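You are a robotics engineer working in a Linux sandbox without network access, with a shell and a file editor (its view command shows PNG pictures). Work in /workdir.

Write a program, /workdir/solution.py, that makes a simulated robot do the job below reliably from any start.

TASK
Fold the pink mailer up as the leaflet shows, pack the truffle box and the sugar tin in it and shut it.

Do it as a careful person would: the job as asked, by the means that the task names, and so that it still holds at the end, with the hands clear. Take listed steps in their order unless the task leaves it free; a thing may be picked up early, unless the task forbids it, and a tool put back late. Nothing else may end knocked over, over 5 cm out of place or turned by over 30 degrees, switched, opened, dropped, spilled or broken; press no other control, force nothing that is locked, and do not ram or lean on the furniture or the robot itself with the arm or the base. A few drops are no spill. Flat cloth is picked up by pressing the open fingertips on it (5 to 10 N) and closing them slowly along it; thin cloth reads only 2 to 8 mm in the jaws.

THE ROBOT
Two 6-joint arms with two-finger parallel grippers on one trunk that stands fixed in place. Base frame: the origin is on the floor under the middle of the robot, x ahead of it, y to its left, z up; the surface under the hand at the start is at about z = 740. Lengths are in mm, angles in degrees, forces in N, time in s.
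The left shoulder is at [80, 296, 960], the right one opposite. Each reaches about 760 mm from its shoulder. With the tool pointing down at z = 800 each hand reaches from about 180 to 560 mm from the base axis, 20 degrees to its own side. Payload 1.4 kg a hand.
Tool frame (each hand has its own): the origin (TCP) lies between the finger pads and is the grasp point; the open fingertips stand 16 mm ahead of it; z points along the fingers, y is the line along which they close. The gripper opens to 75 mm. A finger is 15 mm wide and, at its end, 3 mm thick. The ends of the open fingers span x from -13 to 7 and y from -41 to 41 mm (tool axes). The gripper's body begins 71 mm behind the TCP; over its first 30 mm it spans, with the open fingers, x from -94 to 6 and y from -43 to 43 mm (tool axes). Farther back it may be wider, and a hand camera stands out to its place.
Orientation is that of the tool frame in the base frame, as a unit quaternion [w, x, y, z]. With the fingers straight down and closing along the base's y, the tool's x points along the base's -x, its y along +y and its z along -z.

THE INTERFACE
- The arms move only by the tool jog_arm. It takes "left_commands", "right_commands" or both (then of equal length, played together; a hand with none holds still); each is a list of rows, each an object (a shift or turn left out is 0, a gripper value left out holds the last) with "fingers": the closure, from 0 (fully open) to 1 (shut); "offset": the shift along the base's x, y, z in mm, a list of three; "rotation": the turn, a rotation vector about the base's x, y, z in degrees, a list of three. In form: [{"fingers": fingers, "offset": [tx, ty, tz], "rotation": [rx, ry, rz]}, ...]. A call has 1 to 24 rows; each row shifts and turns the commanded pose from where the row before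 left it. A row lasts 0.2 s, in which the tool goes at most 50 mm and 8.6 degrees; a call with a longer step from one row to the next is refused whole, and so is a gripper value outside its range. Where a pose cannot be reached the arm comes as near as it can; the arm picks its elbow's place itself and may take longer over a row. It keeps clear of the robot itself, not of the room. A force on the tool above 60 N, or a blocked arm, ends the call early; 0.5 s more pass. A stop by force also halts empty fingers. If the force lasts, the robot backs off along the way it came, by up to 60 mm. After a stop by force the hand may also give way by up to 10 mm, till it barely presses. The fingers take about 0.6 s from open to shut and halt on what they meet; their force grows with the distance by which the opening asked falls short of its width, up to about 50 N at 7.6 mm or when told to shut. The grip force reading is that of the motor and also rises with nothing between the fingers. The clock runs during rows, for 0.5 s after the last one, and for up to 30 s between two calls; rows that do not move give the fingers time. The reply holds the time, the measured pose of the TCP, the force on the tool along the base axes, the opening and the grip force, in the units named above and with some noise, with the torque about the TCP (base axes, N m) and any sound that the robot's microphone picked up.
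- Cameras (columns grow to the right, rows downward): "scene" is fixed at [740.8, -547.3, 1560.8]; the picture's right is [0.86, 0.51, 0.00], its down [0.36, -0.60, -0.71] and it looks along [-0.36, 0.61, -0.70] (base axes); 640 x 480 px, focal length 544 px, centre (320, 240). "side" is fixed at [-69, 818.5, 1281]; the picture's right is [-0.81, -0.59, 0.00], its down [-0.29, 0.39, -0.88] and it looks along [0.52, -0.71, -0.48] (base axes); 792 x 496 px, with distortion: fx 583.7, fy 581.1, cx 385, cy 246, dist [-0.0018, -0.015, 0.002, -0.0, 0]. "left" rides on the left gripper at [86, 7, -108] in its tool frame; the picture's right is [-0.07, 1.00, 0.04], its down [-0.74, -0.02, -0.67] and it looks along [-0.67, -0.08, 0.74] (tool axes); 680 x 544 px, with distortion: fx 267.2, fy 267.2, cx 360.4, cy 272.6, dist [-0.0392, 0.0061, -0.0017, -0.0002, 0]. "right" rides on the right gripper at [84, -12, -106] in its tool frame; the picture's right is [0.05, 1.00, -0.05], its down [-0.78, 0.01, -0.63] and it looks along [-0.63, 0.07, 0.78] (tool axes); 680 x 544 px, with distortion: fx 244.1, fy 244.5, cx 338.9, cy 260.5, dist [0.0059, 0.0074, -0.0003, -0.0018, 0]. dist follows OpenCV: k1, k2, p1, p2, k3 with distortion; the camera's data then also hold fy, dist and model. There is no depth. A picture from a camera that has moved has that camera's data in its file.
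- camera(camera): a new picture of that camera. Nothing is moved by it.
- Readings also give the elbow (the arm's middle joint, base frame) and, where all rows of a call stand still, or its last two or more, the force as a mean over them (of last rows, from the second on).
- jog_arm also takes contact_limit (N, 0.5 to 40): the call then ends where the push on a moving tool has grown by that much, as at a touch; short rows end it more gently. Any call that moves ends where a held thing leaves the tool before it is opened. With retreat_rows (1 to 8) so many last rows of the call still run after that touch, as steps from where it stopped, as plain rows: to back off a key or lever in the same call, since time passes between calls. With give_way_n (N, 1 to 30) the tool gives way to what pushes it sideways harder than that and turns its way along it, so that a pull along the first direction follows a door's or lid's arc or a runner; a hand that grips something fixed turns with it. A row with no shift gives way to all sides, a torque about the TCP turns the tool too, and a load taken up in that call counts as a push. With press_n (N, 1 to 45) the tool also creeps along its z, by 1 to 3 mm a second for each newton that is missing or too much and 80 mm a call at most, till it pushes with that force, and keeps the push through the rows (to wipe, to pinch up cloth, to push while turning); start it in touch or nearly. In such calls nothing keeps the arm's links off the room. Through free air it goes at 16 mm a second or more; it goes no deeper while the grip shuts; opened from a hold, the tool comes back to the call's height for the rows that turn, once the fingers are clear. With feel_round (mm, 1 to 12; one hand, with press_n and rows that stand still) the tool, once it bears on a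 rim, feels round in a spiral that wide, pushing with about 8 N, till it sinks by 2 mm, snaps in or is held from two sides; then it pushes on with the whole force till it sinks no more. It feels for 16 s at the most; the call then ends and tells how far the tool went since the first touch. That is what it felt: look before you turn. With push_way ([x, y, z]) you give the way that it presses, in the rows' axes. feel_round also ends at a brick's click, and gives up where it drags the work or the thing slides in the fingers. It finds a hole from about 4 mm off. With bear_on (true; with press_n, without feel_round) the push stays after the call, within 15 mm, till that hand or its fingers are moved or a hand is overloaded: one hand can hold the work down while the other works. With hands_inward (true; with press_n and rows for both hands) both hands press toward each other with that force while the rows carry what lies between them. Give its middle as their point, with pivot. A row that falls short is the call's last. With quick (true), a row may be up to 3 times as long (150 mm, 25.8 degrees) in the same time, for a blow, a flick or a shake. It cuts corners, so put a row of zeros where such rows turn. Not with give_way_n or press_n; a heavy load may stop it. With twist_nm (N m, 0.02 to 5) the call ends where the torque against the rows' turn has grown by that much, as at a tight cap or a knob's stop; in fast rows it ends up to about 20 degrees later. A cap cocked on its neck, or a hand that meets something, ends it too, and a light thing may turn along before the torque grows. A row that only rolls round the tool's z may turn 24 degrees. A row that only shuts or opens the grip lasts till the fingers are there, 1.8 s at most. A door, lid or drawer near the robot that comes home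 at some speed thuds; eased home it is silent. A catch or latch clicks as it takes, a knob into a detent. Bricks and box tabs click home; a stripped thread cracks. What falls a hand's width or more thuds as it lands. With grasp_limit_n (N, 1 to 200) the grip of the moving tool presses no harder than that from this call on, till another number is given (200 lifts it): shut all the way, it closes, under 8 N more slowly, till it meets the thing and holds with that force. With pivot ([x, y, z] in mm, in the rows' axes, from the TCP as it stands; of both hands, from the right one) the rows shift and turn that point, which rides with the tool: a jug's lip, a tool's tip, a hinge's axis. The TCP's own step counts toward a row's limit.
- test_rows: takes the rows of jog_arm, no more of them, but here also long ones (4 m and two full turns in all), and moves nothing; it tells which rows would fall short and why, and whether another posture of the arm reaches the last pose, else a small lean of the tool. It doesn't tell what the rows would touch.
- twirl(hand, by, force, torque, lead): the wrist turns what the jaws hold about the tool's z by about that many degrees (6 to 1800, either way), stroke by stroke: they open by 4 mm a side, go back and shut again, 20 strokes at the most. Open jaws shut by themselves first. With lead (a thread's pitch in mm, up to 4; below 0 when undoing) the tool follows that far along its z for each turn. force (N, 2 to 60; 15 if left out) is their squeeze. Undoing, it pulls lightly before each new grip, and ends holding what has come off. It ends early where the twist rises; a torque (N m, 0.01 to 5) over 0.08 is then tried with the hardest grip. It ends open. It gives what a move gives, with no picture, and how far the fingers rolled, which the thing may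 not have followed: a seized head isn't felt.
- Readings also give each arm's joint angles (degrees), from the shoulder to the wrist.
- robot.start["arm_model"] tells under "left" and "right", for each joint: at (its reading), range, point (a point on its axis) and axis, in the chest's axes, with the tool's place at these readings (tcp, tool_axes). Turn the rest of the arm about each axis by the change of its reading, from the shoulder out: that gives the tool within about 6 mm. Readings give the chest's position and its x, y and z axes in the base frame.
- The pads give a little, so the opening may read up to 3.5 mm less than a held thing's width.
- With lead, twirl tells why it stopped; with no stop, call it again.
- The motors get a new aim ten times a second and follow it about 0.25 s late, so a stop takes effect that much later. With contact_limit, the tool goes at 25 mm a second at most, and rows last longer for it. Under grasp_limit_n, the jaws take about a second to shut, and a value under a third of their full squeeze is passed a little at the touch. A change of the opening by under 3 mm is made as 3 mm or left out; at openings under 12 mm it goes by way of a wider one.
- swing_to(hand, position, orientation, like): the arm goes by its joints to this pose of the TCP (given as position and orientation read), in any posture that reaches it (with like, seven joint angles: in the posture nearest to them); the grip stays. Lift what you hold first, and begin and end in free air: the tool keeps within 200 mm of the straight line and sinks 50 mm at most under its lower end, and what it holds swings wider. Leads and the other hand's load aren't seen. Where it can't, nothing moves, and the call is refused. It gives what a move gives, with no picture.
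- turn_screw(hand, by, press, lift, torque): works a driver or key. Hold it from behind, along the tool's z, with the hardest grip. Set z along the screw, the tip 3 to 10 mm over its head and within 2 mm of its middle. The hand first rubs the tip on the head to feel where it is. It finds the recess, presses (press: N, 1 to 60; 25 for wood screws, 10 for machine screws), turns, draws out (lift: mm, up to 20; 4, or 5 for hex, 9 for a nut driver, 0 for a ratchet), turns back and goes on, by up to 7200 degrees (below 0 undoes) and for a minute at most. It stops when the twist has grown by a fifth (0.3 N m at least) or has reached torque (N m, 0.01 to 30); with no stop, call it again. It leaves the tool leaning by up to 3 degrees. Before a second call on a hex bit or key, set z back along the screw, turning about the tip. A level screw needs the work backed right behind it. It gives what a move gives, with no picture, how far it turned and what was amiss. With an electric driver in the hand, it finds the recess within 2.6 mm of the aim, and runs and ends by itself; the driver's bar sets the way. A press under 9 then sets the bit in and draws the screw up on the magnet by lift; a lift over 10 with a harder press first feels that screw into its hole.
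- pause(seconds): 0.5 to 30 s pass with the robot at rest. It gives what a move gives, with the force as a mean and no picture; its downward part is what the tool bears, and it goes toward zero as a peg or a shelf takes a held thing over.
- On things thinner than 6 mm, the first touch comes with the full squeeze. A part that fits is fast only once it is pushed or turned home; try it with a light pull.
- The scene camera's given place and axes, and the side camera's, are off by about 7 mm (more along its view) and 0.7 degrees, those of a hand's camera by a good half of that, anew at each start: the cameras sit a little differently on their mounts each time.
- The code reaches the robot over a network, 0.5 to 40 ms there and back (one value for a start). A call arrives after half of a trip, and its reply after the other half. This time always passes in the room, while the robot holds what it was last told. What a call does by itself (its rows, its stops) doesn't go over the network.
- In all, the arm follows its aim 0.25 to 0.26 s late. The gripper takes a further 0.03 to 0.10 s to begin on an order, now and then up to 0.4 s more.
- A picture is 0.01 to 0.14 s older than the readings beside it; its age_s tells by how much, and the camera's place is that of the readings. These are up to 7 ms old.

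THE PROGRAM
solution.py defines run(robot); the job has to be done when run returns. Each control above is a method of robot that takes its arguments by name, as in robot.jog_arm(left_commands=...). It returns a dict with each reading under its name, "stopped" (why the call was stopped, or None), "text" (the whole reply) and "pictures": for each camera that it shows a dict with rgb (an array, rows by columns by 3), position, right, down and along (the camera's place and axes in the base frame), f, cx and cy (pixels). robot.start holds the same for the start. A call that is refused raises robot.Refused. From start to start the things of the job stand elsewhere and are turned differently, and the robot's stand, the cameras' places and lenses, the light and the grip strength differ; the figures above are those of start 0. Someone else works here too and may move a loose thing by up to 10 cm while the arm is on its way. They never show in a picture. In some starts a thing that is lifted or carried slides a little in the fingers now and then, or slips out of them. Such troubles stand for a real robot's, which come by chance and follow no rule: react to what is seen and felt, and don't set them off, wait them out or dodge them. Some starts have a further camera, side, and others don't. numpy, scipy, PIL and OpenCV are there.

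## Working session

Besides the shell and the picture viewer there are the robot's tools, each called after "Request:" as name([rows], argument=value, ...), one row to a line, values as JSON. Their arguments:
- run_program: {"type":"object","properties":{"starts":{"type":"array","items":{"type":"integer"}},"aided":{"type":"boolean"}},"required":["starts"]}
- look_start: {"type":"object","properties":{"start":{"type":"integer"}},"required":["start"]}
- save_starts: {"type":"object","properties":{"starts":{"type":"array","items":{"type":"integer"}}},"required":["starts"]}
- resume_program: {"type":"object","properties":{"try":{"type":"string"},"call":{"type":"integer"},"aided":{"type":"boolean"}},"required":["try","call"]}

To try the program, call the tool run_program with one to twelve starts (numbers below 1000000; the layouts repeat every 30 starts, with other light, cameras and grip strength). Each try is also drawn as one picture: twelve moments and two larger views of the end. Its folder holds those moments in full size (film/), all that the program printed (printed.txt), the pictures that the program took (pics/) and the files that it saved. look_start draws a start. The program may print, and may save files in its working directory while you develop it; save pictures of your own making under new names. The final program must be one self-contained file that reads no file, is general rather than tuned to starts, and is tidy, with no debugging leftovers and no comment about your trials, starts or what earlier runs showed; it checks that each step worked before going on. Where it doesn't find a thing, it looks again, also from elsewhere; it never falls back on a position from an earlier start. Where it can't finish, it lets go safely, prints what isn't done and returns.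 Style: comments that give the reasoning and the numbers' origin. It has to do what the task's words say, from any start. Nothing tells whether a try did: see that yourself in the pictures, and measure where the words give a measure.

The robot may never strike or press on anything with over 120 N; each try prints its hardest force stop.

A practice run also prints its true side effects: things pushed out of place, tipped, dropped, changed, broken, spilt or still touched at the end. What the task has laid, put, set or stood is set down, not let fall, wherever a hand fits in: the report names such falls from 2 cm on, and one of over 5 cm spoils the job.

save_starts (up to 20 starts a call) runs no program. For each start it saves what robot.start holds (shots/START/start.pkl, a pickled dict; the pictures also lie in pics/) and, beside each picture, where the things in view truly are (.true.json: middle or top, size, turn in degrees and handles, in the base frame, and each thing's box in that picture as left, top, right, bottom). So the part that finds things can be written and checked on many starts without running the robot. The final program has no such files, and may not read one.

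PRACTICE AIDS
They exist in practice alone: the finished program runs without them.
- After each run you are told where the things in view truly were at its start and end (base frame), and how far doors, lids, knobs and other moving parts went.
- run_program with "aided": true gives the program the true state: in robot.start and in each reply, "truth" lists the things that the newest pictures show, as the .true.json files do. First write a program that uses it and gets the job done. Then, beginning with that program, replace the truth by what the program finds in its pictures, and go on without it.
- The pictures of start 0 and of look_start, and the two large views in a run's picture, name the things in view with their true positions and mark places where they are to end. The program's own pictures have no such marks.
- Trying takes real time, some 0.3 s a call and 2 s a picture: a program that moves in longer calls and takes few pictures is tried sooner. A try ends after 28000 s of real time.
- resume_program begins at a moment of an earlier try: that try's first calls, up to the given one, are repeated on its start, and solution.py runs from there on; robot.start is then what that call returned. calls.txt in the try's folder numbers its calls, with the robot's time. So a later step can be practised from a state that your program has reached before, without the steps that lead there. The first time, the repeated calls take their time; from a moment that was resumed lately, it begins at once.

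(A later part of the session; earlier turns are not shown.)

```bash
cd /workdir; cat src/a_geometry.py src/b_mailer.py
```

```text
"""Fold the pink mailer, pack the truffle box and the sugar tin, and shut it."""
import itertools
import math
import re
from functools import partial

import cv2
import numpy as np
from scipy.ndimage import map_coordinates
from scipy.optimize import least_squares
from scipy.spatial.distance import cdist
from scipy.spatial.transform import Rotation

# ------------------------------------------------------------------------------------------------
# Geometry.  Millimetres, degrees and newtons throughout; a pose is a 4 x 4 matrix.
# ------------------------------------------------------------------------------------------------


class Trouble(Exception):
    """A step did not work out.  The text says what was seen or felt."""


def vec(*values):
    return np.array(values, float)


EX, EY, EZ = np.eye(3)
norm = np.linalg.norm


def unit(v):
    return np.asarray(v, float) / norm(v)


def sin(angle):
    return math.sin(math.radians(angle))


def cos(angle):
    return math.cos(math.radians(angle))


def wrap(angle):
    return (angle + 180) % 360 - 180


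def heading(v):
    return math.degrees(math.atan2(v[1], v[0]))


def rot_x(a):
    return vec([1, 0, 0], [0, cos(a), -sin(a)], [0, sin(a), cos(a)])


def rot_y(a):
    return vec([cos(a), 0, sin(a)], [0, 1, 0], [-sin(a), 0, cos(a)])


def rot_z(a):
    return vec([cos(a), -sin(a), 0], [sin(a), cos(a), 0], [0, 0, 1])


def rot(rotvec):
    return cv2.Rodrigues(np.radians(np.asarray(rotvec, float)))[0]


def rotvec_of(axes):
    return Rotation.from_matrix(axes).as_rotvec(degrees=True)


def pose_of(axes, origin):
    pose = np.eye(4)
    pose[:3, :3], pose[:3, 3] = axes, origin
    return pose


def inverse(pose):
    return pose_of(pose[:3, :3].T, -pose[:3, :3].T @ pose[:3, 3])


def place(pose, points):
    return np.asarray(points, float) @ pose[:3, :3].T + pose[:3, 3]


def motion(change, about):
    """The rigid motion that turns by change[3:] about a point and shifts by change[:3]."""
    turn = rot(change[3:])
    return pose_of(turn, about - turn @ about + change[:3])


def change_between(first, second):
    return np.r_[second[:3, 3] - first[:3, 3], rotvec_of(second[:3, :3] @ first[:3, :3].T)]


def steps(first, last, size):
    """Evenly spaced values from first to last, at most `size` apart."""
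    return np.linspace(first, last, int(math.ceil(np.abs(np.subtract(last, first)).max() / size)) + 1)


# ------------------------------------------------------------------------------------------------
# The arm's chain.  Link lengths and ranges are those of robot.start["arm_model"], written with one
# sign convention for both arms; the ranges are 2 degrees short of the stops.
# ------------------------------------------------------------------------------------------------

SIDES = {"left": -1, "right": 1}
JOINT_LOW = vec(-148, -88, 2, -88, -88, -118)
JOINT_HIGH = vec(148, 118, 175, 88, 88, 118)
UPPER_ARM, FOREARM, WRIST_LINK = 264.0, vec(245, 0, 60), 74.0
TCP_FROM_WRIST = vec(166.3, 0, -44)
TOOL_IN_FLANGE = vec([0, 0, 1], [0, 1, 0], [-1, 0, 0])


def arm_root(side):
    return vec(60, -300 * SIDES[side], 960)


def link_poses(side, q):
    """Poses of upper arm, forearm, wrist link, flange and tool."""
    axes = rot_z(q[0])
    upper = pose_of(axes @ rot_y(q[1]), arm_root(side) + 20 * axes[:, 0])
    fore = upper @ pose_of(rot_y(q[2] - 90), UPPER_ARM * EZ)
    wrist = fore @ pose_of(rot_y(q[3]), FOREARM)
    flange = wrist @ pose_of(rot_z(q[4]) @ rot_x(q[5]), WRIST_LINK * EX)
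    return upper, fore, wrist, flange, flange @ pose_of(TOOL_IN_FLANGE, TCP_FROM_WRIST)


def tool_pose(side, q):
    return link_poses(side, q)[-1]


def solve_joints(side, pose):
    """Joint angles for a tool pose, and the room left to the nearest limit (below 0: out of reach)."""
    flange = pose[:3, :3] @ TOOL_IN_FLANGE.T
    wrist = pose[:3, 3] - flange @ TCP_FROM_WRIST - arm_root(side)
    swing = heading(wrist)
    local = rot_z(-swing) @ flange
    pitch = math.atan2(-local[2, 0], local[0, 0])
    out = math.hypot(wrist[0], wrist[1]) - 20 - WRIST_LINK * math.cos(pitch)
    up = wrist[2] + WRIST_LINK * math.sin(pitch)
    fore, span = math.hypot(FOREARM[0], FOREARM[2]), math.hypot(out, up)
    bend = math.acos(max(-1, min(1, (span ** 2 - UPPER_ARM ** 2 - fore ** 2) / (2 * UPPER_ARM * fore))))
    shoulder = math.atan2(out, up) - math.atan2(fore * math.sin(bend), UPPER_ARM + fore * math.cos(bend))
    elbow = bend + math.atan2(FOREARM[2], FOREARM[0])
    q = np.degrees([math.radians(swing), shoulder, elbow, pitch - shoulder - elbow + math.pi / 2,
                    math.asin(max(-1, min(1, local[1, 0]))), math.atan2(-local[1, 2], local[1, 1])])
    return q, min((q - JOINT_LOW).min(), (JOINT_HIGH - q).min(), (UPPER_ARM + fore - span) / 2)


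def levers(side, q, at):
    """Torque on each joint (N m) for 1 N along each base axis at a point of the tool: 6 x 3."""
    upper, fore, wrist, flange, tool = link_poses(side, q)
    axes = vec(EZ, upper[:3, 1], upper[:3, 1], upper[:3, 1], wrist[:3, 2], flange[:3, 0])
    pivots = vec(arm_root(side), upper[:3, 3], fore[:3, 3], wrist[:3, 3], flange[:3, 3], flange[:3, 3])
    return np.cross(axes, place(tool, at) - pivots) / 1000


# ------------------------------------------------------------------------------------------------
# The mailer.  Its frame lies in the middle of the base panel, half way through the card: x to the
# right, y toward the lid.  The outline is measured from pictures of the flat blank.
# ------------------------------------------------------------------------------------------------

HALF_CARD = 1.5
WALL_Y, LID_Y, TUCK_Y, TUCK_END = 59.0, 126.2, 240.8, 301.0
EAR_X, EAR_END, WING_X, WING_END = 90.0, 146.0, 82.0, 141.0
OUTER_X, TOP_X, INNER_X, INNER_END = 93.3, 160.2, 167.1, 233.0


class Panel:
    """A convex piece of the blank, in the flat blank's coordinates.  Its first side is its crease;
    `sides` marks each side as a cut edge (c), a fold (f) or of no use to the cameras (-)."""

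    def __init__(self, name, parent, corners, sides, mirror=(1, 1)):
        self.name, self.parent, self.sides = name, parent, sides
        self.corners = np.c_[vec(*corners) * mirror, np.zeros(len(corners))]
        along = np.roll(self.corners, -1, 0) - self.corners
        outward = np.cross(along, EZ) / norm(along, axis=1)[:, None]
        self.outward = outward * np.sign(outward[0] @ (self.corners[0] - self.corners.mean(0)))
        self.limits = (self.outward * self.corners).sum(1)
        self.axis, self.away = np.cross(EZ, self.outward[0]), -self.outward[0]
        self.length, self.crease_length = np.ptp(self.corners @ self.away), norm(along[0])

    def spot(self, radius, across):
        """The point of the outer face that lies `radius` from the crease, at `across` along it."""
        return self.away * (self.corners[0] @ self.away + radius) + np.abs(self.axis) * across - HALF_CARD * EZ

    def beyond(self, points):
        """How far points of the flat blank lie outside this panel's outline."""
        return (points @ self.outward.T - self.limits).max(-1)


def cut_panels():
    def strip(half_width, near, far):
        return [(-half_width, near), (half_width, near), (half_width, far), (-half_width, far)]

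    def side_strip(near, far, near_half, far_half):
        return [(near, -near_half), (near, near_half), (far, far_half), (far, -far_half)]

    ear = [(EAR_X, 124), (EAR_X, 61.5), (143, 61.5), (EAR_END, 66), (EAR_END, 108), (121, 122)]
    wing = [(WING_X, 234), (WING_X, 127), (100, 133), (115, 144), (130, 160.5), (WING_END, 177.5), (WING_END, 213)]
    tuck = [(-78, TUCK_Y), (78, TUCK_Y), (78, 281), (72, 295), (56, TUCK_END),
            (-56, TUCK_END), (-72, 295), (-78, 281)]
    panels = [Panel("base", None, strip(OUTER_X, -WALL_Y, WALL_Y), "ffff"),
              Panel("front wall", "base", strip(EAR_X, -WALL_Y, -125.5), "ffcf"),
              Panel("back wall", "base", strip(EAR_X, WALL_Y, LID_Y), "ffff"),
              Panel("lid", "back wall", strip(WING_X, LID_Y, TUCK_Y), "ffff"),
              Panel("tuck flap", "lid", tuck, "fc--c--c")]
    for side, sign in SIDES.items():
        panels += [
            Panel(f"{side} front ear", "front wall", ear, "fc-ccc", (sign, -1)),
            Panel(f"{side} back ear", "back wall", ear, "fc-ccc", (sign, 1)),
            Panel(f"{side} outer wall", "base", side_strip(OUTER_X, TOP_X, 60.4, 60.4), "fcfc", (sign, 1)),
            Panel(f"{side} wall top", f"{side} outer wall", side_strip(TOP_X, INNER_X, 58, 56), "f-f-", (sign, 1)),
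            Panel(f"{side} inner wall", f"{side} wall top", side_strip(INNER_X, INNER_END, 56, 53), "fccc", (sign, 1)),
            Panel(f"{side} lid wing", "lid", wing, "fcccccc", (sign, 1))]
    return panels


PANELS = cut_panels()
PANEL = {panel.name: panel for panel in PANELS}
INDEX = {panel.name: i for i, panel in enumerate(PANELS)}
# Each panel's own plane, and those through its sides (repeated up to eight).
PLANES = np.array([[(0, 0, 1, 0), *np.resize(np.c_[panel.outward, -panel.limits], (8, 4))] for panel in PANELS])


def hangs_on(name, crease):
    return name is not None and (name == crease or hangs_on(PANEL[name].parent, crease))


class Mailer:
    """Where the mailer is and how far each crease is folded."""

    def __init__(self, pose, angles=None):
        self.pose = pose
        self.angles = {panel.name: 0.0 for panel in PANELS[1:]} | (angles or {})
        self.frames = [pose]
        for panel in PANELS[1:]:
            fold = motion(np.r_[0, 0, 0, panel.axis * self.angles[panel.name]], panel.corners[0])
            self.frames.append(self.frames[INDEX[panel.parent]] @ fold)
        self.planes = PLANES @ np.linalg.inv(self.frames)
        self.axes, self.middle = pose[:3, :3], pose[:3, 3]

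    def folded(self, angles):
        return Mailer(self.pose, self.angles | angles)

    def moved(self, pose):
        return Mailer(pose, self.angles)

    def frame(self, name):
        """Takes a point of the flat blank to where it is now on that panel."""
        return self.frames[INDEX[name]]

    def point(self, x, y, z, on="base"):
        return place(self.frame(on), (x, y, z))

    def way(self, x, y, z, on="base"):
        return self.frame(on)[:3, :3] @ vec(x, y, z)

    def lying(self):
        """The panels that lie flat on the table."""
        return [panel.name for panel, frame in zip(PANELS, self.frames) if frame[2, 2] > cos(3)]

    def first_hit(self, eye, rays):
        """For rays from one point: the panel that each meets first (-1: none) and at what multiple of it."""
        nearest, which = np.full(len(rays), np.inf), np.full(len(rays), -1)
        for i, (panel, frame) in enumerate(zip(PANELS, self.frames)):
            start, way = (eye - frame[:3, 3]) @ frame[:3, :3], rays @ frame[:3, :3]
            reach = (math.copysign(HALF_CARD, start[2]) - start[2]) / (way[:, 2] + 1e-12)
            hit = (reach > 0) & (reach < nearest) & (panel.beyond(start + way * reach[:, None]) < 0.3)
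            nearest[hit], which[hit] = reach[hit], i
        return which, nearest

    def distance(self, points, skip=()):
        """Distance from each point to the card, leaving out the named panels."""
        keep = [i for i, panel in enumerate(PANELS) if panel.name not in skip]
        offsets = self.planes[keep] @ np.c_[points, np.ones(len(points))].T
        return np.hypot(offsets[:, 1:].max(1, initial=0), offsets[:, 0]).min(0, initial=1e4) - HALF_CARD
```

```bash
cd /workdir; cat src/e_motion.py
```

```text
# ------------------------------------------------------------------------------------------------
# Moving.  The joints are springs, so a push is made by commanding each joint beyond its place by
# torque / stiffness, and it is felt from how far the joints stay behind their command.
# ------------------------------------------------------------------------------------------------

STIFFNESS = np.radians([80, 80, 80, 10, 10, 10])  # N m per degree, from pressing on the table
FRICTION_LAG = vec(0.16, 0.32, 0.26, 0.3, 0.24, 0.2)  # degrees by which a moving joint trails
OPEN = 75.0
TIP = vec(2, 0, 16)  # the middle of the fingers' ends
PAD = vec(1, 0, 8)  # where shut jaws bear on card


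class Aim:
    """A waypoint: the tool point `at` lies at `point` and pushes with `force`; the jaws are `gap` apart."""

    def __init__(self, point, axes, gap, at=TIP, force=(0, 0, 0)):
        self.point, self.axes, self.gap = vec(*point), axes, gap
        self.at, self.force = vec(*at), vec(*force)
        self.pose = pose_of(axes, self.point - axes @ self.at)
        self.shapes = {}

    def but(self, shift=0, **changes):
        given = dict(point=self.point + shift, axes=self.axes, gap=self.gap, at=self.at, force=self.force)
        return Aim(**given | changes)

    def slack(self, shift=0):
        return self.but(shift, force=(0, 0, 0))

    def carried(self, change):
        return self.but(point=place(change, self.point), axes=change[:3, :3] @ self.axes)

    def toward(self, other, share):
        def mix(first, second):
            return first + (second - first) * share

        return Aim(mix(place(self.pose, other.at), other.point),
                   rot(rotvec_of(other.axes @ self.axes.T) * share) @ self.axes,
                   mix(self.gap, other.gap), other.at, mix(self.force, other.force))


def tool_axes(camera_heading, lean=(0, 0)):
    """Fingers down, the camera toward a heading, then the wrist leant by so many degrees along x and y."""
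    return rot((-lean[1], lean[0], 0)) @ rot_z(camera_heading) @ np.diag([1.0, -1, -1])


def balls(*stations):
    """A row of touching balls through stations (x, y, z, radius)."""
    return np.vstack([steps(vec(*a), vec(*b), max(4, 0.4 * (a[3] + b[3]))) for a, b in zip(stations, stations[1:])])


# The robot's shape as balls, from the given sizes and from pictures.  A finger is a three-cornered
# plate: its edge on the camera's side runs along z, the other at 45 degrees.
FINGER_BALLS = np.vstack([balls((5.7, 1.3, 14.7, 1.3), (-4, 11, -48, 11)),
                          balls((-1.5, 1.3, 14.7, 1.3), (-30, 6, -22, 6), (-52, 9, -43, 10), (-82, 12, -58, 15))])
HAND_BALLS = np.vstack([*(balls((-82, y, -68, 13), (-6, y, -68, 13)) for y in (-30, 0, 30)),
                        balls((-44, 0, -166, 29), (-44, 0, -100, 29)), balls((-10, 0, -120, 9), (75, 0, -120, 9)),
                        [(90, 0, -116, 24)]])
LINK_BALLS = [balls((0, 0, 130, 33), (0, 0, 264, 38)), balls((0, 0, 0, 48), (60, 0, 60, 48), (110, 0, 60, 30), (245, 0, 60, 30)),
              vec((0, 0, 0, 36), (74, 0, 50, 32), (74, 0, 70, 32))]
FINGERS = 2 * len(FINGER_BALLS)
GRIPPER = FINGERS + len(HAND_BALLS)
RADII = np.vstack([FINGER_BALLS, FINGER_BALLS, HAND_BALLS, *LINK_BALLS])[:, 3]


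def arm_balls(side, q, gap):
    """The balls' centres: first the fingers, then the rest of the hand, then the links."""
    *links, _, tool = link_poses(side, q)
    finger = FINGER_BALLS + vec(0, gap / 2, 0, 0)
    parts = [(tool, np.vstack([finger, finger * vec(1, -1, 1, 1), HAND_BALLS])), *zip(links, LINK_BALLS)]
    return np.vstack([place(pose, part[:, :3]) for pose, part in parts])


class Arm:
    """One arm: what it was told, what it reads, and where it truly is."""

    def __init__(self, side, reply):
        self.side, self.sign = side, SIDES[side]
        self.calibration = Calibration(side)
        self.correction = np.eye(4)
        self.way_out = []
        self.lag, self.trim = np.zeros(6), np.zeros(6)
        self.read(reply)
        self.told_gap = self.gap
        self.start_afresh()

    def read(self, reply):
        w, x, y, z = reply[f"{self.side}_orientation"]
        self.reading = pose_of(Rotation.from_quat([x, y, z, w]).as_matrix(), reply[f"{self.side}_position"])
        self.joints = solve_joints(self.side, self.reading)[0]
        self.gap = reply[f"{self.side}_width"]

    def start_afresh(self):
        self.told, self.wanted, self.lag = self.reading, self.joints, np.zeros(6)
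        self.aim_here()

    def aim_here(self):
        pose = self.correction @ tool_pose(self.side, self.wanted + self.calibration.joint_error(self.wanted))
        self.aim = Aim(place(pose, TIP), pose[:3, :3], self.told_gap)

    @property
    def pose(self):
        error = self.calibration.joint_error(self.joints, self.aim.force, self.aim.at)
        return self.correction @ tool_pose(self.side, self.joints + error)

    @property
    def point(self):
        return place(self.pose, self.aim.at)

    @property
    def push(self):
        """The force that the tool exerts, good to a newton or two."""
        behind = (solve_joints(self.side, self.told)[0] - self.lag - self.trim - self.joints) / FRICTION_LAG
        slopes = levers(self.side, self.joints, self.aim.at) / (STIFFNESS * FRICTION_LAG)[:, None]
        return np.linalg.lstsq(slopes, behind, rcond=None)[0]

    def joints_for(self, aim):
        """What the joints should read at an aim, what to add for its force, and the room to the limits."""
        q = solve_joints(self.side, inverse(self.correction) @ aim.pose)
        wanted = q[0] - self.calibration.joint_error(q[0], aim.force, aim.at)
        spring = levers(self.side, wanted, aim.at) @ aim.force / STIFFNESS
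        return wanted, spring, min(q[1], (wanted + spring - JOINT_LOW).min(), (JOINT_HIGH - wanted - spring).min())

    def shape_at(self, aim):
        """The arm's balls where they are and where they are commanded to be, and its room to its own limits.
        The robot keeps itself clear by the commanded posture, keeps its hands 160 mm ahead of its middle,
        and takes an arm for blocked whose joint stays some 20 degrees behind."""
        if self.side not in aim.shapes:
            wanted, spring, joint_room = self.joints_for(aim)
            q = solve_joints(self.side, inverse(self.correction) @ aim.pose)[0]
            told = arm_balls(self.side, wanted + spring, aim.gap)
            room = min(2 * joint_room, 4 * (17 - np.abs(spring).max()),
                       (told[:, 0] - RADII)[np.r_[:GRIPPER, -3:0]].min() - 160)
            aim.shapes[self.side] = (place(self.correction, arm_balls(self.side, q, aim.gap)), told,
                                     room if joint_room > 0 else joint_room - 50)
        return aim.shapes[self.side]

    def row_to(self, aim):
        wanted, spring, _ = self.joints_for(aim)
        self.lag = np.clip(self.lag + 2 * (wanted - self.wanted), -FRICTION_LAG, FRICTION_LAG)
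        change = change_between(self.told, tool_pose(self.side, wanted + spring + self.lag + self.trim))
        change /= max(1, norm(change[:3]) / 49, norm(change[3:]) / 8.5)
        self.told = pose_of(rot(change[3:]) @ self.told[:3, :3], self.told[:3, 3] + change[:3])
        self.aim, self.wanted = aim, wanted
        if abs(aim.gap - self.told_gap) > 3.1 or aim.gap == 0:  # The jaws make no steps under 3 mm.
            self.told_gap = aim.gap
        return {"offset": change[:3].tolist(), "rotation": change[3:].tolist(),
                "fingers": float(np.clip(1 - self.told_gap / OPEN, 0, 1))}


class Rig:
    """Both arms and the cameras, with what is known of the things that they must keep clear of."""

    def __init__(self, robot):
        self.robot = robot
        self.left, self.right = self.arms = [Arm(side, robot.start) for side in SIDES]
        self.fixed_cameras = [name for name in ("scene", "side") if name in robot.start["pictures"]]
        self.mailer = None
        self.clicks = 0

    @property
    def table(self):
        return self.mailer.middle[2] - HALF_CARD

    def other(self, arm):
        return self.left if arm is self.right else self.right

    def take(self, reply):
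        for arm in self.arms:
            arm.read(reply)
        self.clicks += reply["text"].count("click")

    def follow(self, paths, speed=30, rest=0, **options):
        """Runs arms through their lists of aims side by side, at `speed` millimetres a row."""
        rows = [{arm: arm.aim for arm in paths}]
        for i in range(max(len(path) for path in paths.values())):
            legs = {arm: (rows[-1][arm], path[min(i, len(path) - 1)]) for arm, path in paths.items()}
            # A newton of push is some 4 mm of command.
            count = math.ceil(max(max(norm(end.point - place(start.pose, end.at)) / speed, 0.5,
                                      norm(end.force - start.force) * 4 / max(speed, 10),
                                      norm(rotvec_of(end.axes @ start.axes.T)) / min(7.5, speed))
                                  for start, end in legs.values()) - 1e-6)
            rows += [{arm: start.toward(end, (k + 1) / count) for arm, (start, end) in legs.items()} for k in range(count)]
        rows = rows[1:] + rows[-1:] * rest
        for first in range(0, len(rows), 24):
            reply = self.robot.jog_arm(**options, **{
                f"{arm.side}_commands": [arm.row_to(row[arm]) for row in rows[first:first + 24]] for arm in paths})
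            self.take(reply)
            stopped = reply["stopped"] or ("out of reach" if "short" in reply["text"] else "")
            if stopped:
                debug(stopped, reply["left_contact_force"], reply["right_contact_force"])
                for arm in paths:
                    arm.start_afresh()
                if "left the tool" not in stopped:
                    raise Trouble(f"a move ended early: {stopped}")
                # Card that gives way between the jaws also counts as a thing lost.
                done = first + int(re.search(r"row (\d+)", stopped)[1]) - 1
                return self.follow({arm: [row[arm] for row in rows[done:]] for arm in paths}, speed, **options)

    def move(self, arm, *aims, **options):
        self.follow({arm: aims}, **options)

    def room(self, arm, aim, beside=None, mailer=None, touching=()):
        """An arm's least spare room (about millimetres) at an aim, with the other arm at the aim `beside`.
        The fingers may touch the table, card that lies on it and the panels named."""
        mailer = mailer or self.mailer
        centres, told, own_room = arm.shape_at(aim)
        if own_room < -50:
            return own_room
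        spare = [own_room, (centres[:, 2] - RADII)[FINGERS:].min() - self.table - 8,
                 (mailer.distance(centres[FINGERS:]) - RADII[FINGERS:]).min() - 3,
                 (mailer.distance(centres[:FINGERS], [*mailer.lying(), *touching]) - RADII[:FINGERS]).min() * 2]
        if beside:
            others = self.other(arm).shape_at(beside)
            true, told = (cdist(*pair) - RADII - RADII[:, None] for pair in zip((centres, told), others))
            spare += [true.min() - 3, told[GRIPPER:].min() - 22, told[:, GRIPPER:].min() - 22]
        return min(spare)

    def travel(self, arm, goal):
        """Takes one arm through free air, joint by joint, by way of a detour if the straight way is blocked."""
        other, start = self.other(arm), arm.aim.slack()
        arm.correction = arm.calibration.root

        def between(first, last):
            ends = [solve_joints(arm.side, inverse(arm.correction) @ aim.pose)[0] for aim in (first, last)]
            poses = [arm.correction @ tool_pose(arm.side, q) for q in steps(*ends, 2.5)[1:-1]]
            return [Aim(place(pose, TIP), pose[:3, :3], last.gap) for pose in poses] + [last]

        def spare(aim):
            return min(self.room(arm, aim, other.aim), place(aim.pose, TIP)[2] - self.table)

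        def room_along(path, at_first, at_last, worst=-np.inf):
            # Near its ends a path can have no more room than they have.
            least = np.inf
            for k in sorted(range(len(path) - 1), key=lambda k: abs(k - len(path) / 2)):
                least = min(least, spare(path[k]) - min(30, at_first - 2 + 2 * k, at_last + 2 * (len(path) - k - 3)))
                if least < worst:
                    break
            return least

        def exits(aim):
            ways = [-aim.axes[:, 2], *itertools.product((-1, 0, 1), (-1, 0, 1), (0.4, 1.5))]
            ends = [end for end in (aim.but(90 * unit(way)) for way in ways) if arm.joints_for(end)[2] > 0]
            ends.sort(key=lambda end: -room_along([*between(aim, end), end], spare(aim), np.inf))
            return [[], *([end] for end in ends[:4]), *([end, end.but(80 * EZ)] for end in ends[:1])]

        def routes():
            yield start, goal
            ways = itertools.product(exits(start), ([], [self.parked(arm)]), exits(goal))
            yield from sorted(([start, *out, *middle, *back[::-1], goal] for out, middle, back in ways), key=len)

        at_start, at_goal, best = spare(start), spare(goal), (-np.inf, None)
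        for route in routes():
            if all(arm.joints_for(aim)[2] > 0 for aim in route[1:]):
                path = [aim for leg in zip(route, route[1:]) for aim in between(*leg)]
                best = max(best, (room_along(path, at_start, at_goal, best[0]), path), key=lambda entry: entry[0])
                if best[0] >= 0:
                    break
        if best[0] < 0: explain_travel(self, arm, best, at_start, at_goal)
        if best[1] is None or min(map(spare, best[1])) < min(0, at_start, at_goal) - 4:
            raise Trouble(f"no free way for the {arm.side} arm")
        # Every second point is a row, and the last rows slow down.
        *path, before, goal = start, *best[1]
        self.move(arm, *path[1::2], *(before.toward(goal, share) for share in (0, 0.7, 1)), speed=48)
        # What is left of the miss in free air is the error in the robot's own weight compensation.
        arm.trim = arm.trim + 0.3 * (arm.wanted - arm.joints)

    def bring(self, goals):
        """Takes the arms to their goals in turn.  The second first makes way if it has to."""
        (first, goal), *_ = goals.items()
        if self.room(first, goal, self.other(first).aim) < min(15, self.room(first, goal)):
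            self.park(self.other(first))
        for arm, goal in goals.items():
            self.travel(arm, goal)

    def parked(self, arm):
        return Aim((330, -340 * arm.sign, self.table + 200), tool_axes(180), arm.aim.gap)

    def park(self, *arms):
        for arm in arms:
            if norm(place(arm.aim.pose, TIP) - self.parked(arm).point) > 20:
                self.travel(arm, self.parked(arm))

    def fixed_views(self):
        return [View(self.robot.camera(camera=name)["pictures"][name]) for name in self.fixed_cameras]

    def view(self, arm):
        """A hand's picture, with the calibrated pose of its camera and the other arm masked."""
        view = View(self.robot.camera(camera=arm.side)["pictures"][arm.side])
        arm.correction = arm.calibration.root
        view.side, view.joints, view.gap = arm.side, arm.joints, arm.gap
        view.mount = inverse(arm.reading) @ view.pose
        view.pose = arm.pose @ arm.calibration.mount(view.mount)
        view.anchor, view.doubt = arm.pose[:3, 3], vec(1.5, 1.5, 1.5, 0.35, 0.35, 0.35)
        centres = self.other(arm).shape_at(self.other(arm).aim)[0]
        sizes = 1.25 * RADII * view.focal[0] / np.maximum((centres - view.eye) @ view.pose[:3, 2], 40)
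        for pixel, size in zip(view.pixels(centres[GRIPPER:]), sizes[GRIPPER:]):
            cv2.circle(view.hidden, tuple(int(c) for c in pixel), int(size), 1, -1)
        return view
```

```bash
cd /workdir; cat src/h_strokes.py src/i_flaps.py
```

```text
# ------------------------------------------------------------------------------------------------
# Working with one hand while the other holds.  A stroke is a list of stages: an aim for the working
# hand, and the mailer as it is then.  A plan makes a stroke for a mailer.
# ------------------------------------------------------------------------------------------------


def choose(options, room_of, enough=6):
    """The first of the options that leaves enough room, or else the one that leaves most."""
    best = (-np.inf, None)
    for option in options:
        least = np.inf
        for room in room_of(option):
            least = min(least, room)
            if least <= best[0]:
                break
        best = max(best, (least, option), key=lambda entry: entry[0])
        if best[0] >= enough:
            break
    explain(*best) if best[0] < enough else 0
    if best[0] < -4:
        raise Trouble("the hands find no room")
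    return best[1]


def presses(rig, arm, point, force, gap):
    """Ways for a hand to press the card down with both fingertips at a point."""
    for lean, turn in itertools.product((15, 28, 40), (0, 25, -25, 45, -45, 75, -75)):
        toward = heading(arm_root(arm.side) - point) + turn
        press = Aim(point, tool_axes(toward, lean * vec(cos(toward), sin(toward))), gap, (6.5, 0, 16), -force * EZ)
        if rig.room(arm, press) > 0:
            yield press


def floor_holds(rig, arm, stages, rows=(0, 12, 24, -20, 33), columns=(0, 20, -20, 45, -45, 70, -70)):
    """Holds on the flat card, each after the aim that leads to it.  Those near the line of the stroke's push
    come first; with open jaws and 30 N a hold stands about 1 N m of twist."""
    points = [rig.mailer.point(x * arm.sign, y, HALF_CARD) for y in rows for x in columns]
    twists = [max(abs(np.cross(aim.point - point, aim.force)[2]) for aim, _ in stages) for point in points]
    force = 12 + 1.4 * max(norm(aim.force) for aim, _ in stages)
    for twist, point in sorted(zip(twists, points), key=lambda entry: entry[0]):
        for press in presses(rig, arm, point, force, 70 if twist > 500 else 40) if twist < 1100 else ():
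            yield press.slack(25 * EZ), press


def coarse_first(stroke):
    """The stages in the order in which room is checked: the ends, then ever more between."""
    return [stroke[0], stroke[-1], *(stroke[k] for k in sorted(range(1, len(stroke) - 1), key=lambda k: -(k & -k)))]


def set_up(rig, arm, plans, touching, holds=floor_holds):
    """Picks a plan and brings the hand to its start.  The other hand takes hold of the mailer, unless it
    already holds it.  Gives the stroke's aims, for the mailer as it is seen from there."""
    holder, before = rig.other(arm), rig.mailer
    holding = holder.aim.force.any()

    def options():
        for plan in plans:
            stages = coarse_first(plan(before))
            if all(rig.room(arm, aim, None, state, touching) > -4 for aim, state in stages):
                for above, hold in [(holder.aim, holder.aim)] if holding else holds(rig, holder, stages):
                    yield plan, stages, above, hold

    def room_of(option):
        _, stages, above, hold = option
        yield from (rig.room(arm, aim, braced(hold, aim), state, touching) for aim, state in stages)
        if not holding:
            yield from (rig.room(holder, above, aim, state) for aim, state in stages[:2])
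            astride = hold.but(gap=above.gap)
            yield from (rig.room(holder, braced(astride, aim), None, state) for aim, state in stages)

    plan, stages, above, hold = choose(options(), room_of)
    debug(plan.keywords, place(inverse(before.pose), hold.point)[:2], before.axes.T @ hold.axes[:, 2] * 10)
    if holding:
        rig.travel(arm, stages[0][0])
        look(rig, arm)
    else:
        rig.bring({holder: above, arm: stages[0][0]})
        look(rig, arm, holder)
        above, hold = (aim.carried(rig.mailer.pose @ inverse(before.pose)) for aim in (above, hold))
        holder.way_out = [hold.slack(), hold.slack().but(gap=above.gap), above]
        rig.move(holder, *holder.way_out[::-1], hold, speed=15)
    return [aim for aim, _ in plan(rig.mailer)]


def braced(hold, aim):
    """The hold, pushing against the working hand: the card slides easily on the table."""
    return hold.but(force=vec(*-0.7 * aim.force[:2], hold.force[2])) if aim.force.any() or hold.force[:2].any() else hold


def work(rig, arm, *aims, **options):
    holder = rig.other(arm)
    rig.follow({arm: aims, holder: [braced(holder.aim, aim) for aim in aims]}, **options)


def drive(rig, arm, aims, parts, most, **options):
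    """Works through the aims in some parts.  Creases differ, so the push that was missing at the end of one
    part, up to `most`, is added in the next."""
    ways, extra = [unit(way + 1e-9) for way in np.gradient([aim.point for aim in aims], axis=0)], 0
    for part in [*np.array_split(range(len(aims)), parts), [-1]]:
        work(rig, arm, *(aims[k].but(force=aims[k].force + extra * ways[k]) for k in part), **options)
        extra = np.clip((arm.push - aims[part[-1]].force) @ ways[part[-1]], 0, most)
        if CHUNK: show(rig, arm); truth(rig, arm.side)


def let_go(rig, holder):
    rig.move(holder, *holder.way_out, speed=20)


# ------------------------------------------------------------------------------------------------
# Folding the tray.  The card keeps only a good half of any bend, somewhat more if it is held for some
# seconds.  So a flap that is to stand upright by itself has to be folded nearly flat first.
# ------------------------------------------------------------------------------------------------


def crease_torque(mailer, name, angle):
    """About what it takes (N mm) to bend a crease to this angle, as felt by the arm.  A crease is springy
    up to where it was bent before, a fresh one for 8 degrees, and it softens as it is bent farther."""
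    rest = max(mailer.angles[name], 0)
    strength = PANEL[name].crease_length * np.interp(angle, (45, 110), (1.8, 1.0)) * (0.6 if "inner" in name else 1)
    return strength * np.clip((angle - rest) / ((30 if "inner" in name else 8) + 0.85 * rest), 0, 1)


def side_angles(side, outer, top, inner):
    return {f"{side} outer wall": outer, f"{side} wall top": top, f"{side} inner wall": inner}


def hook(mailer, arm, panel, tilt, pitch, gap=36):
    """Jaws that open across a crease on the table.  The aim's point is the tip of the outer finger's inner face."""
    homeward = panel.axis * np.sign(mailer.way(*panel.axis) @ (arm_root(arm.side) - mailer.middle))
    axes = mailer.axes @ tool_axes(heading(homeward), tilt * panel.away + pitch * homeward)
    at = vec(2 + min(pitch, 4.5), math.copysign(gap / 2, axes[:, 1] @ mailer.way(*panel.away)), 16)
    return Aim(mailer.middle, axes, gap, at)


def scoop_stroke(mailer, arm, name, last, across, pitch):
    """A fingertip pushes on the cut edge of a flat flap and lifts it by friction.  That is about 0.65, so the
    push is some three times the lift."""
    panel = PANEL[name]
    spot, finger = panel.spot(panel.length, across), hook(mailer, arm, panel, 4, pitch)
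    push = 4.5 + 1.8 * crease_torque(Mailer(mailer.pose), name, 30) / panel.length
    stages = []
    for angle in np.r_[0:10:2.5, steps(10, last, 5)]:
        state = mailer.folded({name: angle})
        lean = push * np.interp(angle, (25, 60), (1, 0.7))
        force = state.way(*(crease_torque(mailer, name, angle) / panel.length * EZ - lean * panel.away), on=name)
        stages.append((finger.but(point=state.point(*spot, on=name), force=force), state))
    # The flap follows the finger back, instead of snapping.
    behind, rest = mailer.way(*panel.away), mailer.folded({name: last / 2})
    back = [(aim.but(force=0.3 * aim.force), state) for aim, state in stages[::-2] if state.angles[name] > 0.6 * last]
    return [(stages[0][0].slack(8 * behind + 30 * EZ), mailer), *stages, *back,
            (finger.but(point=rest.point(*spot, on=name) + 10 * behind + 30 * EZ), rest)]


def fold_stroke(mailer, arm, name, last, across, pitch):
    """A finger gets behind the edge of a flap that stands off the table, and folds it over."""
    panel = PANEL[name]
    finger, stages = hook(mailer, arm, panel, 12, pitch), []
    for angle in steps(mailer.angles[name], last, 8):
        state = mailer.folded({name: angle})
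        depth = min(15, 0.6 * panel.length * sin(min(angle, 90)))
        inward = finger.axes[:, 2] if angle < 78 else -state.way(*panel.away, on=name)
        force = state.way(0, 0, crease_torque(mailer, name, angle) / (panel.length - 8), on=name)
        stages.append((finger.but(point=state.point(*panel.spot(panel.length, across), on=name) + depth * inward,
                                  force=force), state))
    # The flap follows the finger back, instead of snapping up.
    back = [(aim.slack(), state) for aim, state in stages[::-2] if state.angles[name] > 0.6 * last]
    behind = stages[0][0].slack(mailer.way(*panel.away) * 10)
    return [(behind.but(30 * EZ), mailer), (behind, mailer), *stages, *back, (back[-1][0].but(35 * EZ), back[-1][1])]


def finish_stroke(rig, arm, creases):
    let_go(rig, rig.other(arm))
    look(rig, arm, rig.other(arm), creases={crease: 5 for crease in creases})


def holds_for(name):
    return partial(floor_holds, rows=(85, 40, 20)) if PANEL[name].parent == "back wall" else floor_holds


def scoop(rig, arm, name, last, acrosses, seconds=0.5):
    """Lifts a flat flap off the table."""
    plans = (partial(scoop_stroke, arm=arm, name=name, last=last, across=across, pitch=pitch)
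             for pitch in (0, 8, 16) for across in acrosses)
    start, at_edge, *aims = set_up(rig, arm, plans, [name], holds_for(name))
    highest = int(np.argmax([aim.point[2] for aim in aims[:-1]]))
    behind = rig.mailer.way(*PANEL[name].away)
    # The fingertip sticks to the table, so it may only just touch it on its way to the edge.
    outside = at_edge.slack(5 * behind)
    work(rig, arm, start, outside.but(6 * EZ), outside.but(-1.5 * EZ), speed=12)
    floor = np.clip((arm.point - outside.point)[2] - 1.5, -4, 0) * EZ
    work(rig, arm, at_edge.but(floor, force=at_edge.force - 2.5 * EZ), speed=4, rest=2)
    show(rig, arm)
    found = floor + behind * np.clip((arm.point - at_edge.point) @ behind, -5, 1)
    drive(rig, arm, [aim.but(found) for aim in aims[:highest + 1]], 1, 1.5, speed=12)
    rig.robot.pause(seconds=seconds)
    work(rig, arm, *aims[highest + 1:], speed=20)
    finish_stroke(rig, arm, [name])


def fold_over(rig, arm, name, last, acrosses, seconds):
    """Folds a flap that stands off the table to the angle `last`, and keeps it there for a while."""
    plans = (partial(fold_stroke, arm=arm, name=name, last=last, across=across, pitch=pitch)
             for pitch in (20, 35, 5) for across in acrosses[::-1])
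    aims = set_up(rig, arm, plans, [name], holds_for(name))
    deepest = max(k for k, aim in enumerate(aims) if aim.force.any())
    work(rig, arm, *aims[:deepest + 1], speed=12)
    rig.robot.pause(seconds=seconds)
    show(rig, arm); truth(rig, arm.side)
    work(rig, arm, *aims[deepest + 1:], speed=20)
    finish_stroke(rig, arm, [name])


def crease_front_wall(rig, arm):
    acrosses = [x * arm.sign for x in (26, 50)]
    scoop(rig, arm, "front wall", 45, acrosses)
    truth(rig)
    fold_over(rig, arm, "front wall", 142, acrosses, 10)


def crease_back_ear(rig, arm):
    name = f"{arm.side} back ear"
    scoop(rig, arm, name, 50, [85])
    truth(rig)
    fold_over(rig, arm, name, 160, [85], 5)


def crease_side(rig, arm):
    scoop(rig, arm, f"{arm.side} inner wall", 95, [0, -15], 5)


def raise_stroke(mailer, side, last, lean, slant):
    """Takes the inner wall by its faces and pulls the outer wall up by it, till the hand leans inward by `lean`."""
    outer, top, name = side_angles(side, 0, 0, 0)
    panel, fold = PANEL[name], mailer.angles[name]
    z, x = -panel.away * cos(slant) + EY * sin(slant), -EY * cos(slant) - panel.away * sin(slant)

    def stage(angle, gap, off=0, pull=0):
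        state = mailer.folded({outer: angle, name: min(fold, 90 + lean - angle - mailer.angles[top])})
        point = state.point(*panel.spot(42, 0) + HALF_CARD * EZ - off * z, on=name)
        force = state.way(0, 0, pull * crease_torque(mailer, outer, angle) / (INNER_X - OUTER_X), on=outer)
        return Aim(point, state.frame(name)[:3, :3] @ np.c_[x, np.cross(z, x), z], gap, force=force), state

    first, rest = mailer.angles[outer], 0.58 * last
    return [stage(first, 26, 40), stage(first, 26), *(stage(angle, 0, pull=1) for angle in steps(first, last, 6)),
            *(stage(angle, 0) for angle in steps(last - 8, rest, 8)), stage(rest, 36), stage(rest, 36), stage(rest, 36, 45)]


def raise_side(rig, arm):
    walls = list(side_angles(arm.side, 0, 0, 0))
    plans = (partial(raise_stroke, side=arm.side, last=88, lean=lean, slant=slant) for lean in (25, 15, 5) for slant in (10, 32))
    start, astride, *aims = set_up(rig, arm, plans, walls)
    highest = max(k for k, aim in enumerate(aims) if aim.force.any())
    rig.move(arm, start, astride, speed=15)
    rig.move(arm, aims[0], rest=3)
    drive(rig, arm, aims[:highest + 1], 3, 3)
    rig.robot.pause(seconds=6)
    work(rig, arm, *aims[highest + 1:])
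    finish_stroke(rig, arm, walls)


def turn_stroke(mailer, name, last, radius, across, slant, camera_side):
    """Takes an upright flap by its faces from above and turns it round its crease.  A pure twist does not
    tip the panel that the flap hangs on.  The wrist slants away from the crease."""
    panel = PANEL[name]
    down = EY * -np.sign(across)
    z, x = down * cos(slant) - panel.away * sin(slant), camera_side * (panel.away * cos(slant) + down * sin(slant))

    def stage(angle, gap, off=0):
        state = mailer.folded({name: angle})
        point = state.point(*panel.spot(radius, across) + HALF_CARD * EZ - off * z, on=name)
        return Aim(point, state.frame(name)[:3, :3] @ np.c_[x, np.cross(z, x), z], gap), state

    first, rest = mailer.angles[name], 0.6 * last
    return [stage(first, 34, 50), stage(first, 34), *(stage(angle, 0) for angle in steps(first, last, 7.5)),
            *(stage(angle, 0) for angle in steps(last, rest, 7.5)), stage(rest, 24), stage(rest, 24), stage(rest, 24, 50)]


def turn_flap(rig, arm, name, plans, seconds):
    start, astride, *aims = set_up(rig, arm, plans, [name], partial(floor_holds, columns=(70, 130)))
    deepest = int(np.argmax([norm(rotvec_of(aim.axes @ start.axes.T)) for aim in aims]))
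    rig.move(arm, start, astride, speed=15)
    rig.move(arm, aims[0], rest=3)
    show(rig, arm)
    work(rig, arm, *aims[:deepest + 1])
    rig.robot.pause(seconds=seconds)
    show(rig, arm); truth(rig, arm.side)
    work(rig, arm, *aims[deepest + 1:])
    finish_stroke(rig, arm, [name])


def crease_front_ear(rig, arm):
    name = f"{arm.side} front ear"
    turn_flap(rig, arm, name, (partial(turn_stroke, name=name, last=150, radius=40, across=-100, slant=slant, camera_side=-1)
                               for slant in (15, 22, 8, 0, 30)), 6)


def ear_grip(mailer, side, angle, gap, off=0):
    """A stage with the jaws on a back ear, while the back wall stands at this angle.  For the first half
    of the way the ear swivels in the grip; then the hand turns with it, away from the lid."""
    ear = f"{side} back ear"
    state = mailer.folded({"back wall": angle, ear: np.interp(angle, (10, 45), (mailer.angles[ear], 90))})
    axes = mailer.axes @ tool_axes(-90, (0, -max(0, angle - 48)))
    point = state.point(*PANEL[ear].spot(42, 88) + HALF_CARD * EZ, on=ear)
    return Aim(point - off * axes[:, 2], axes, gap, PAD), state


def pull_stroke(mailer, side):
    """Pulls the back wall half way up by an ear.  The lid's weight and the swivelling add 250 N mm."""
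    first, stages = max(mailer.angles["back wall"], 0), []
    for angle in steps(first, 48, 4):
        aim, state = ear_grip(mailer, side, angle, 0)
        lever = np.cross(mailer.way(1, 0, 0), aim.point - mailer.point(0, WALL_Y, 0))
        stages.append((aim.but(force=lever / (lever @ lever) * (crease_torque(mailer, "back wall", angle) + 250)), state))
    return [ear_grip(mailer, side, first, 36, 45), ear_grip(mailer, side, first, 36), *stages]


def raise_back_wall(rig, arm):
    """Leaves the hand pushing a back ear down on the base.  That holds the back wall upright, and the tray too."""
    ear = f"{arm.side} back ear"
    start, astride, *aims = set_up(rig, arm, [partial(pull_stroke, side=arm.side)], [ear])
    rig.move(arm, start, astride, speed=15)
    rig.move(arm, astride.but(gap=0), rest=5, grasp_limit_n=16)
    drive(rig, arm, aims, 2, 4)
    work(rig, arm, aims[-1].but(force=-10 * EZ), grasp_limit_n=200)
    rig.mailer = rig.mailer.folded({"back wall": 48, ear: 90})
    let_go(rig, rig.other(arm))
    rig.park(rig.other(arm))
    show(rig, arm); truth(rig, "scene")
    rig.move(arm, *(ear_grip(rig.mailer, arm.side, angle, 0)[0].but(force=-15 * EZ) for angle in steps(48, 90, 6)))
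    # With the ear on the base the wall leans in by 2 degrees, and the wings would be in the side walls' way.
    crease = rig.mailer.point(-90 * -arm.sign, WALL_Y - 15, 0)
    upright = Aim(crease, arm.pose[:3, :3], 0, place(inverse(arm.pose), crease), -15 * EZ)
    rig.move(arm, upright.carried(motion(np.r_[0, 0, 0, rig.mailer.way(-5, 0, 0)], rig.mailer.point(0, WALL_Y, 0))))
    show(rig, arm)
    rig.mailer = rig.mailer.folded({"back wall": 88})


def roll_stroke(mailer, side, across, slant):
    """One finger pushes a side up till it leans on the front and back walls, and tips the inner wall over the
    ears.  With the other finger behind the outer wall it then rolls the inner wall down."""
    parent, top, name = side_angles(side, 0, 0, 0)
    sign, first, bent = SIDES[side], mailer.angles[parent], mailer.angles[top] + mailer.angles[name]

    def stage(outer, fold, off=(0, 0)):
        at_top = np.interp(fold, (bent, 150, 180), (mailer.angles[top], 45, 75))
        state = mailer.folded(side_angles(side, outer, at_top, fold - at_top))
        radius, lean = np.interp(fold, (60, 120), (42, 46)), np.interp(outer + fold, (90, 190, 270), (25, 28, 0))
        point = state.point(*PANEL[name].spot(radius + off[0], across) - off[1] * EZ, on=name)
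        behind = OUTER_X + HALF_CARD + np.interp(fold, (80, 100, 130), (25, 0, 2))
        gap = min(OPEN, (behind - sign * place(inverse(mailer.pose), point)[0]) / cos(lean)) if fold > 75 else OPEN
        push = crease_torque(mailer, name, fold) / radius * np.interp(fold, (100, 140), (1, 0))
        drag = crease_torque(mailer, parent, outer) / 100 * np.interp(fold, (80, 110), (1, 0))
        force = state.way(*(push * EZ + drag * PANEL[name].away), on=name) - np.interp(fold, (80, 140), (0, 6)) * EZ
        return Aim(point, mailer.axes @ rot_y(sign * lean) @ tool_axes(-90, (0, -slant)), gap, (6, sign * gap / 2, 16), force), state

    return [stage(first, bent, (50, 18)), stage(first, bent, (0, 18)),
            *(stage(*angles) for angles in steps((first, bent), (90, max(bent, 70)), 6)),
            *(stage(90, fold) for fold in steps(max(bent, 70) + 8, 180, 8))]


def roll_side(rig, arm):
    walls = side_angles(arm.side, 90, 90, 90)
    plans = (partial(roll_stroke, side=arm.side, across=across, slant=slant) for across in (20, 14) for slant in (45, 42))
    aims = set_up(rig, arm, plans, [*walls, f"{arm.side} front ear", f"{arm.side} back ear"])
    work(rig, arm, *aims, speed=16)
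    rig.mailer = rig.mailer.folded(walls)
```

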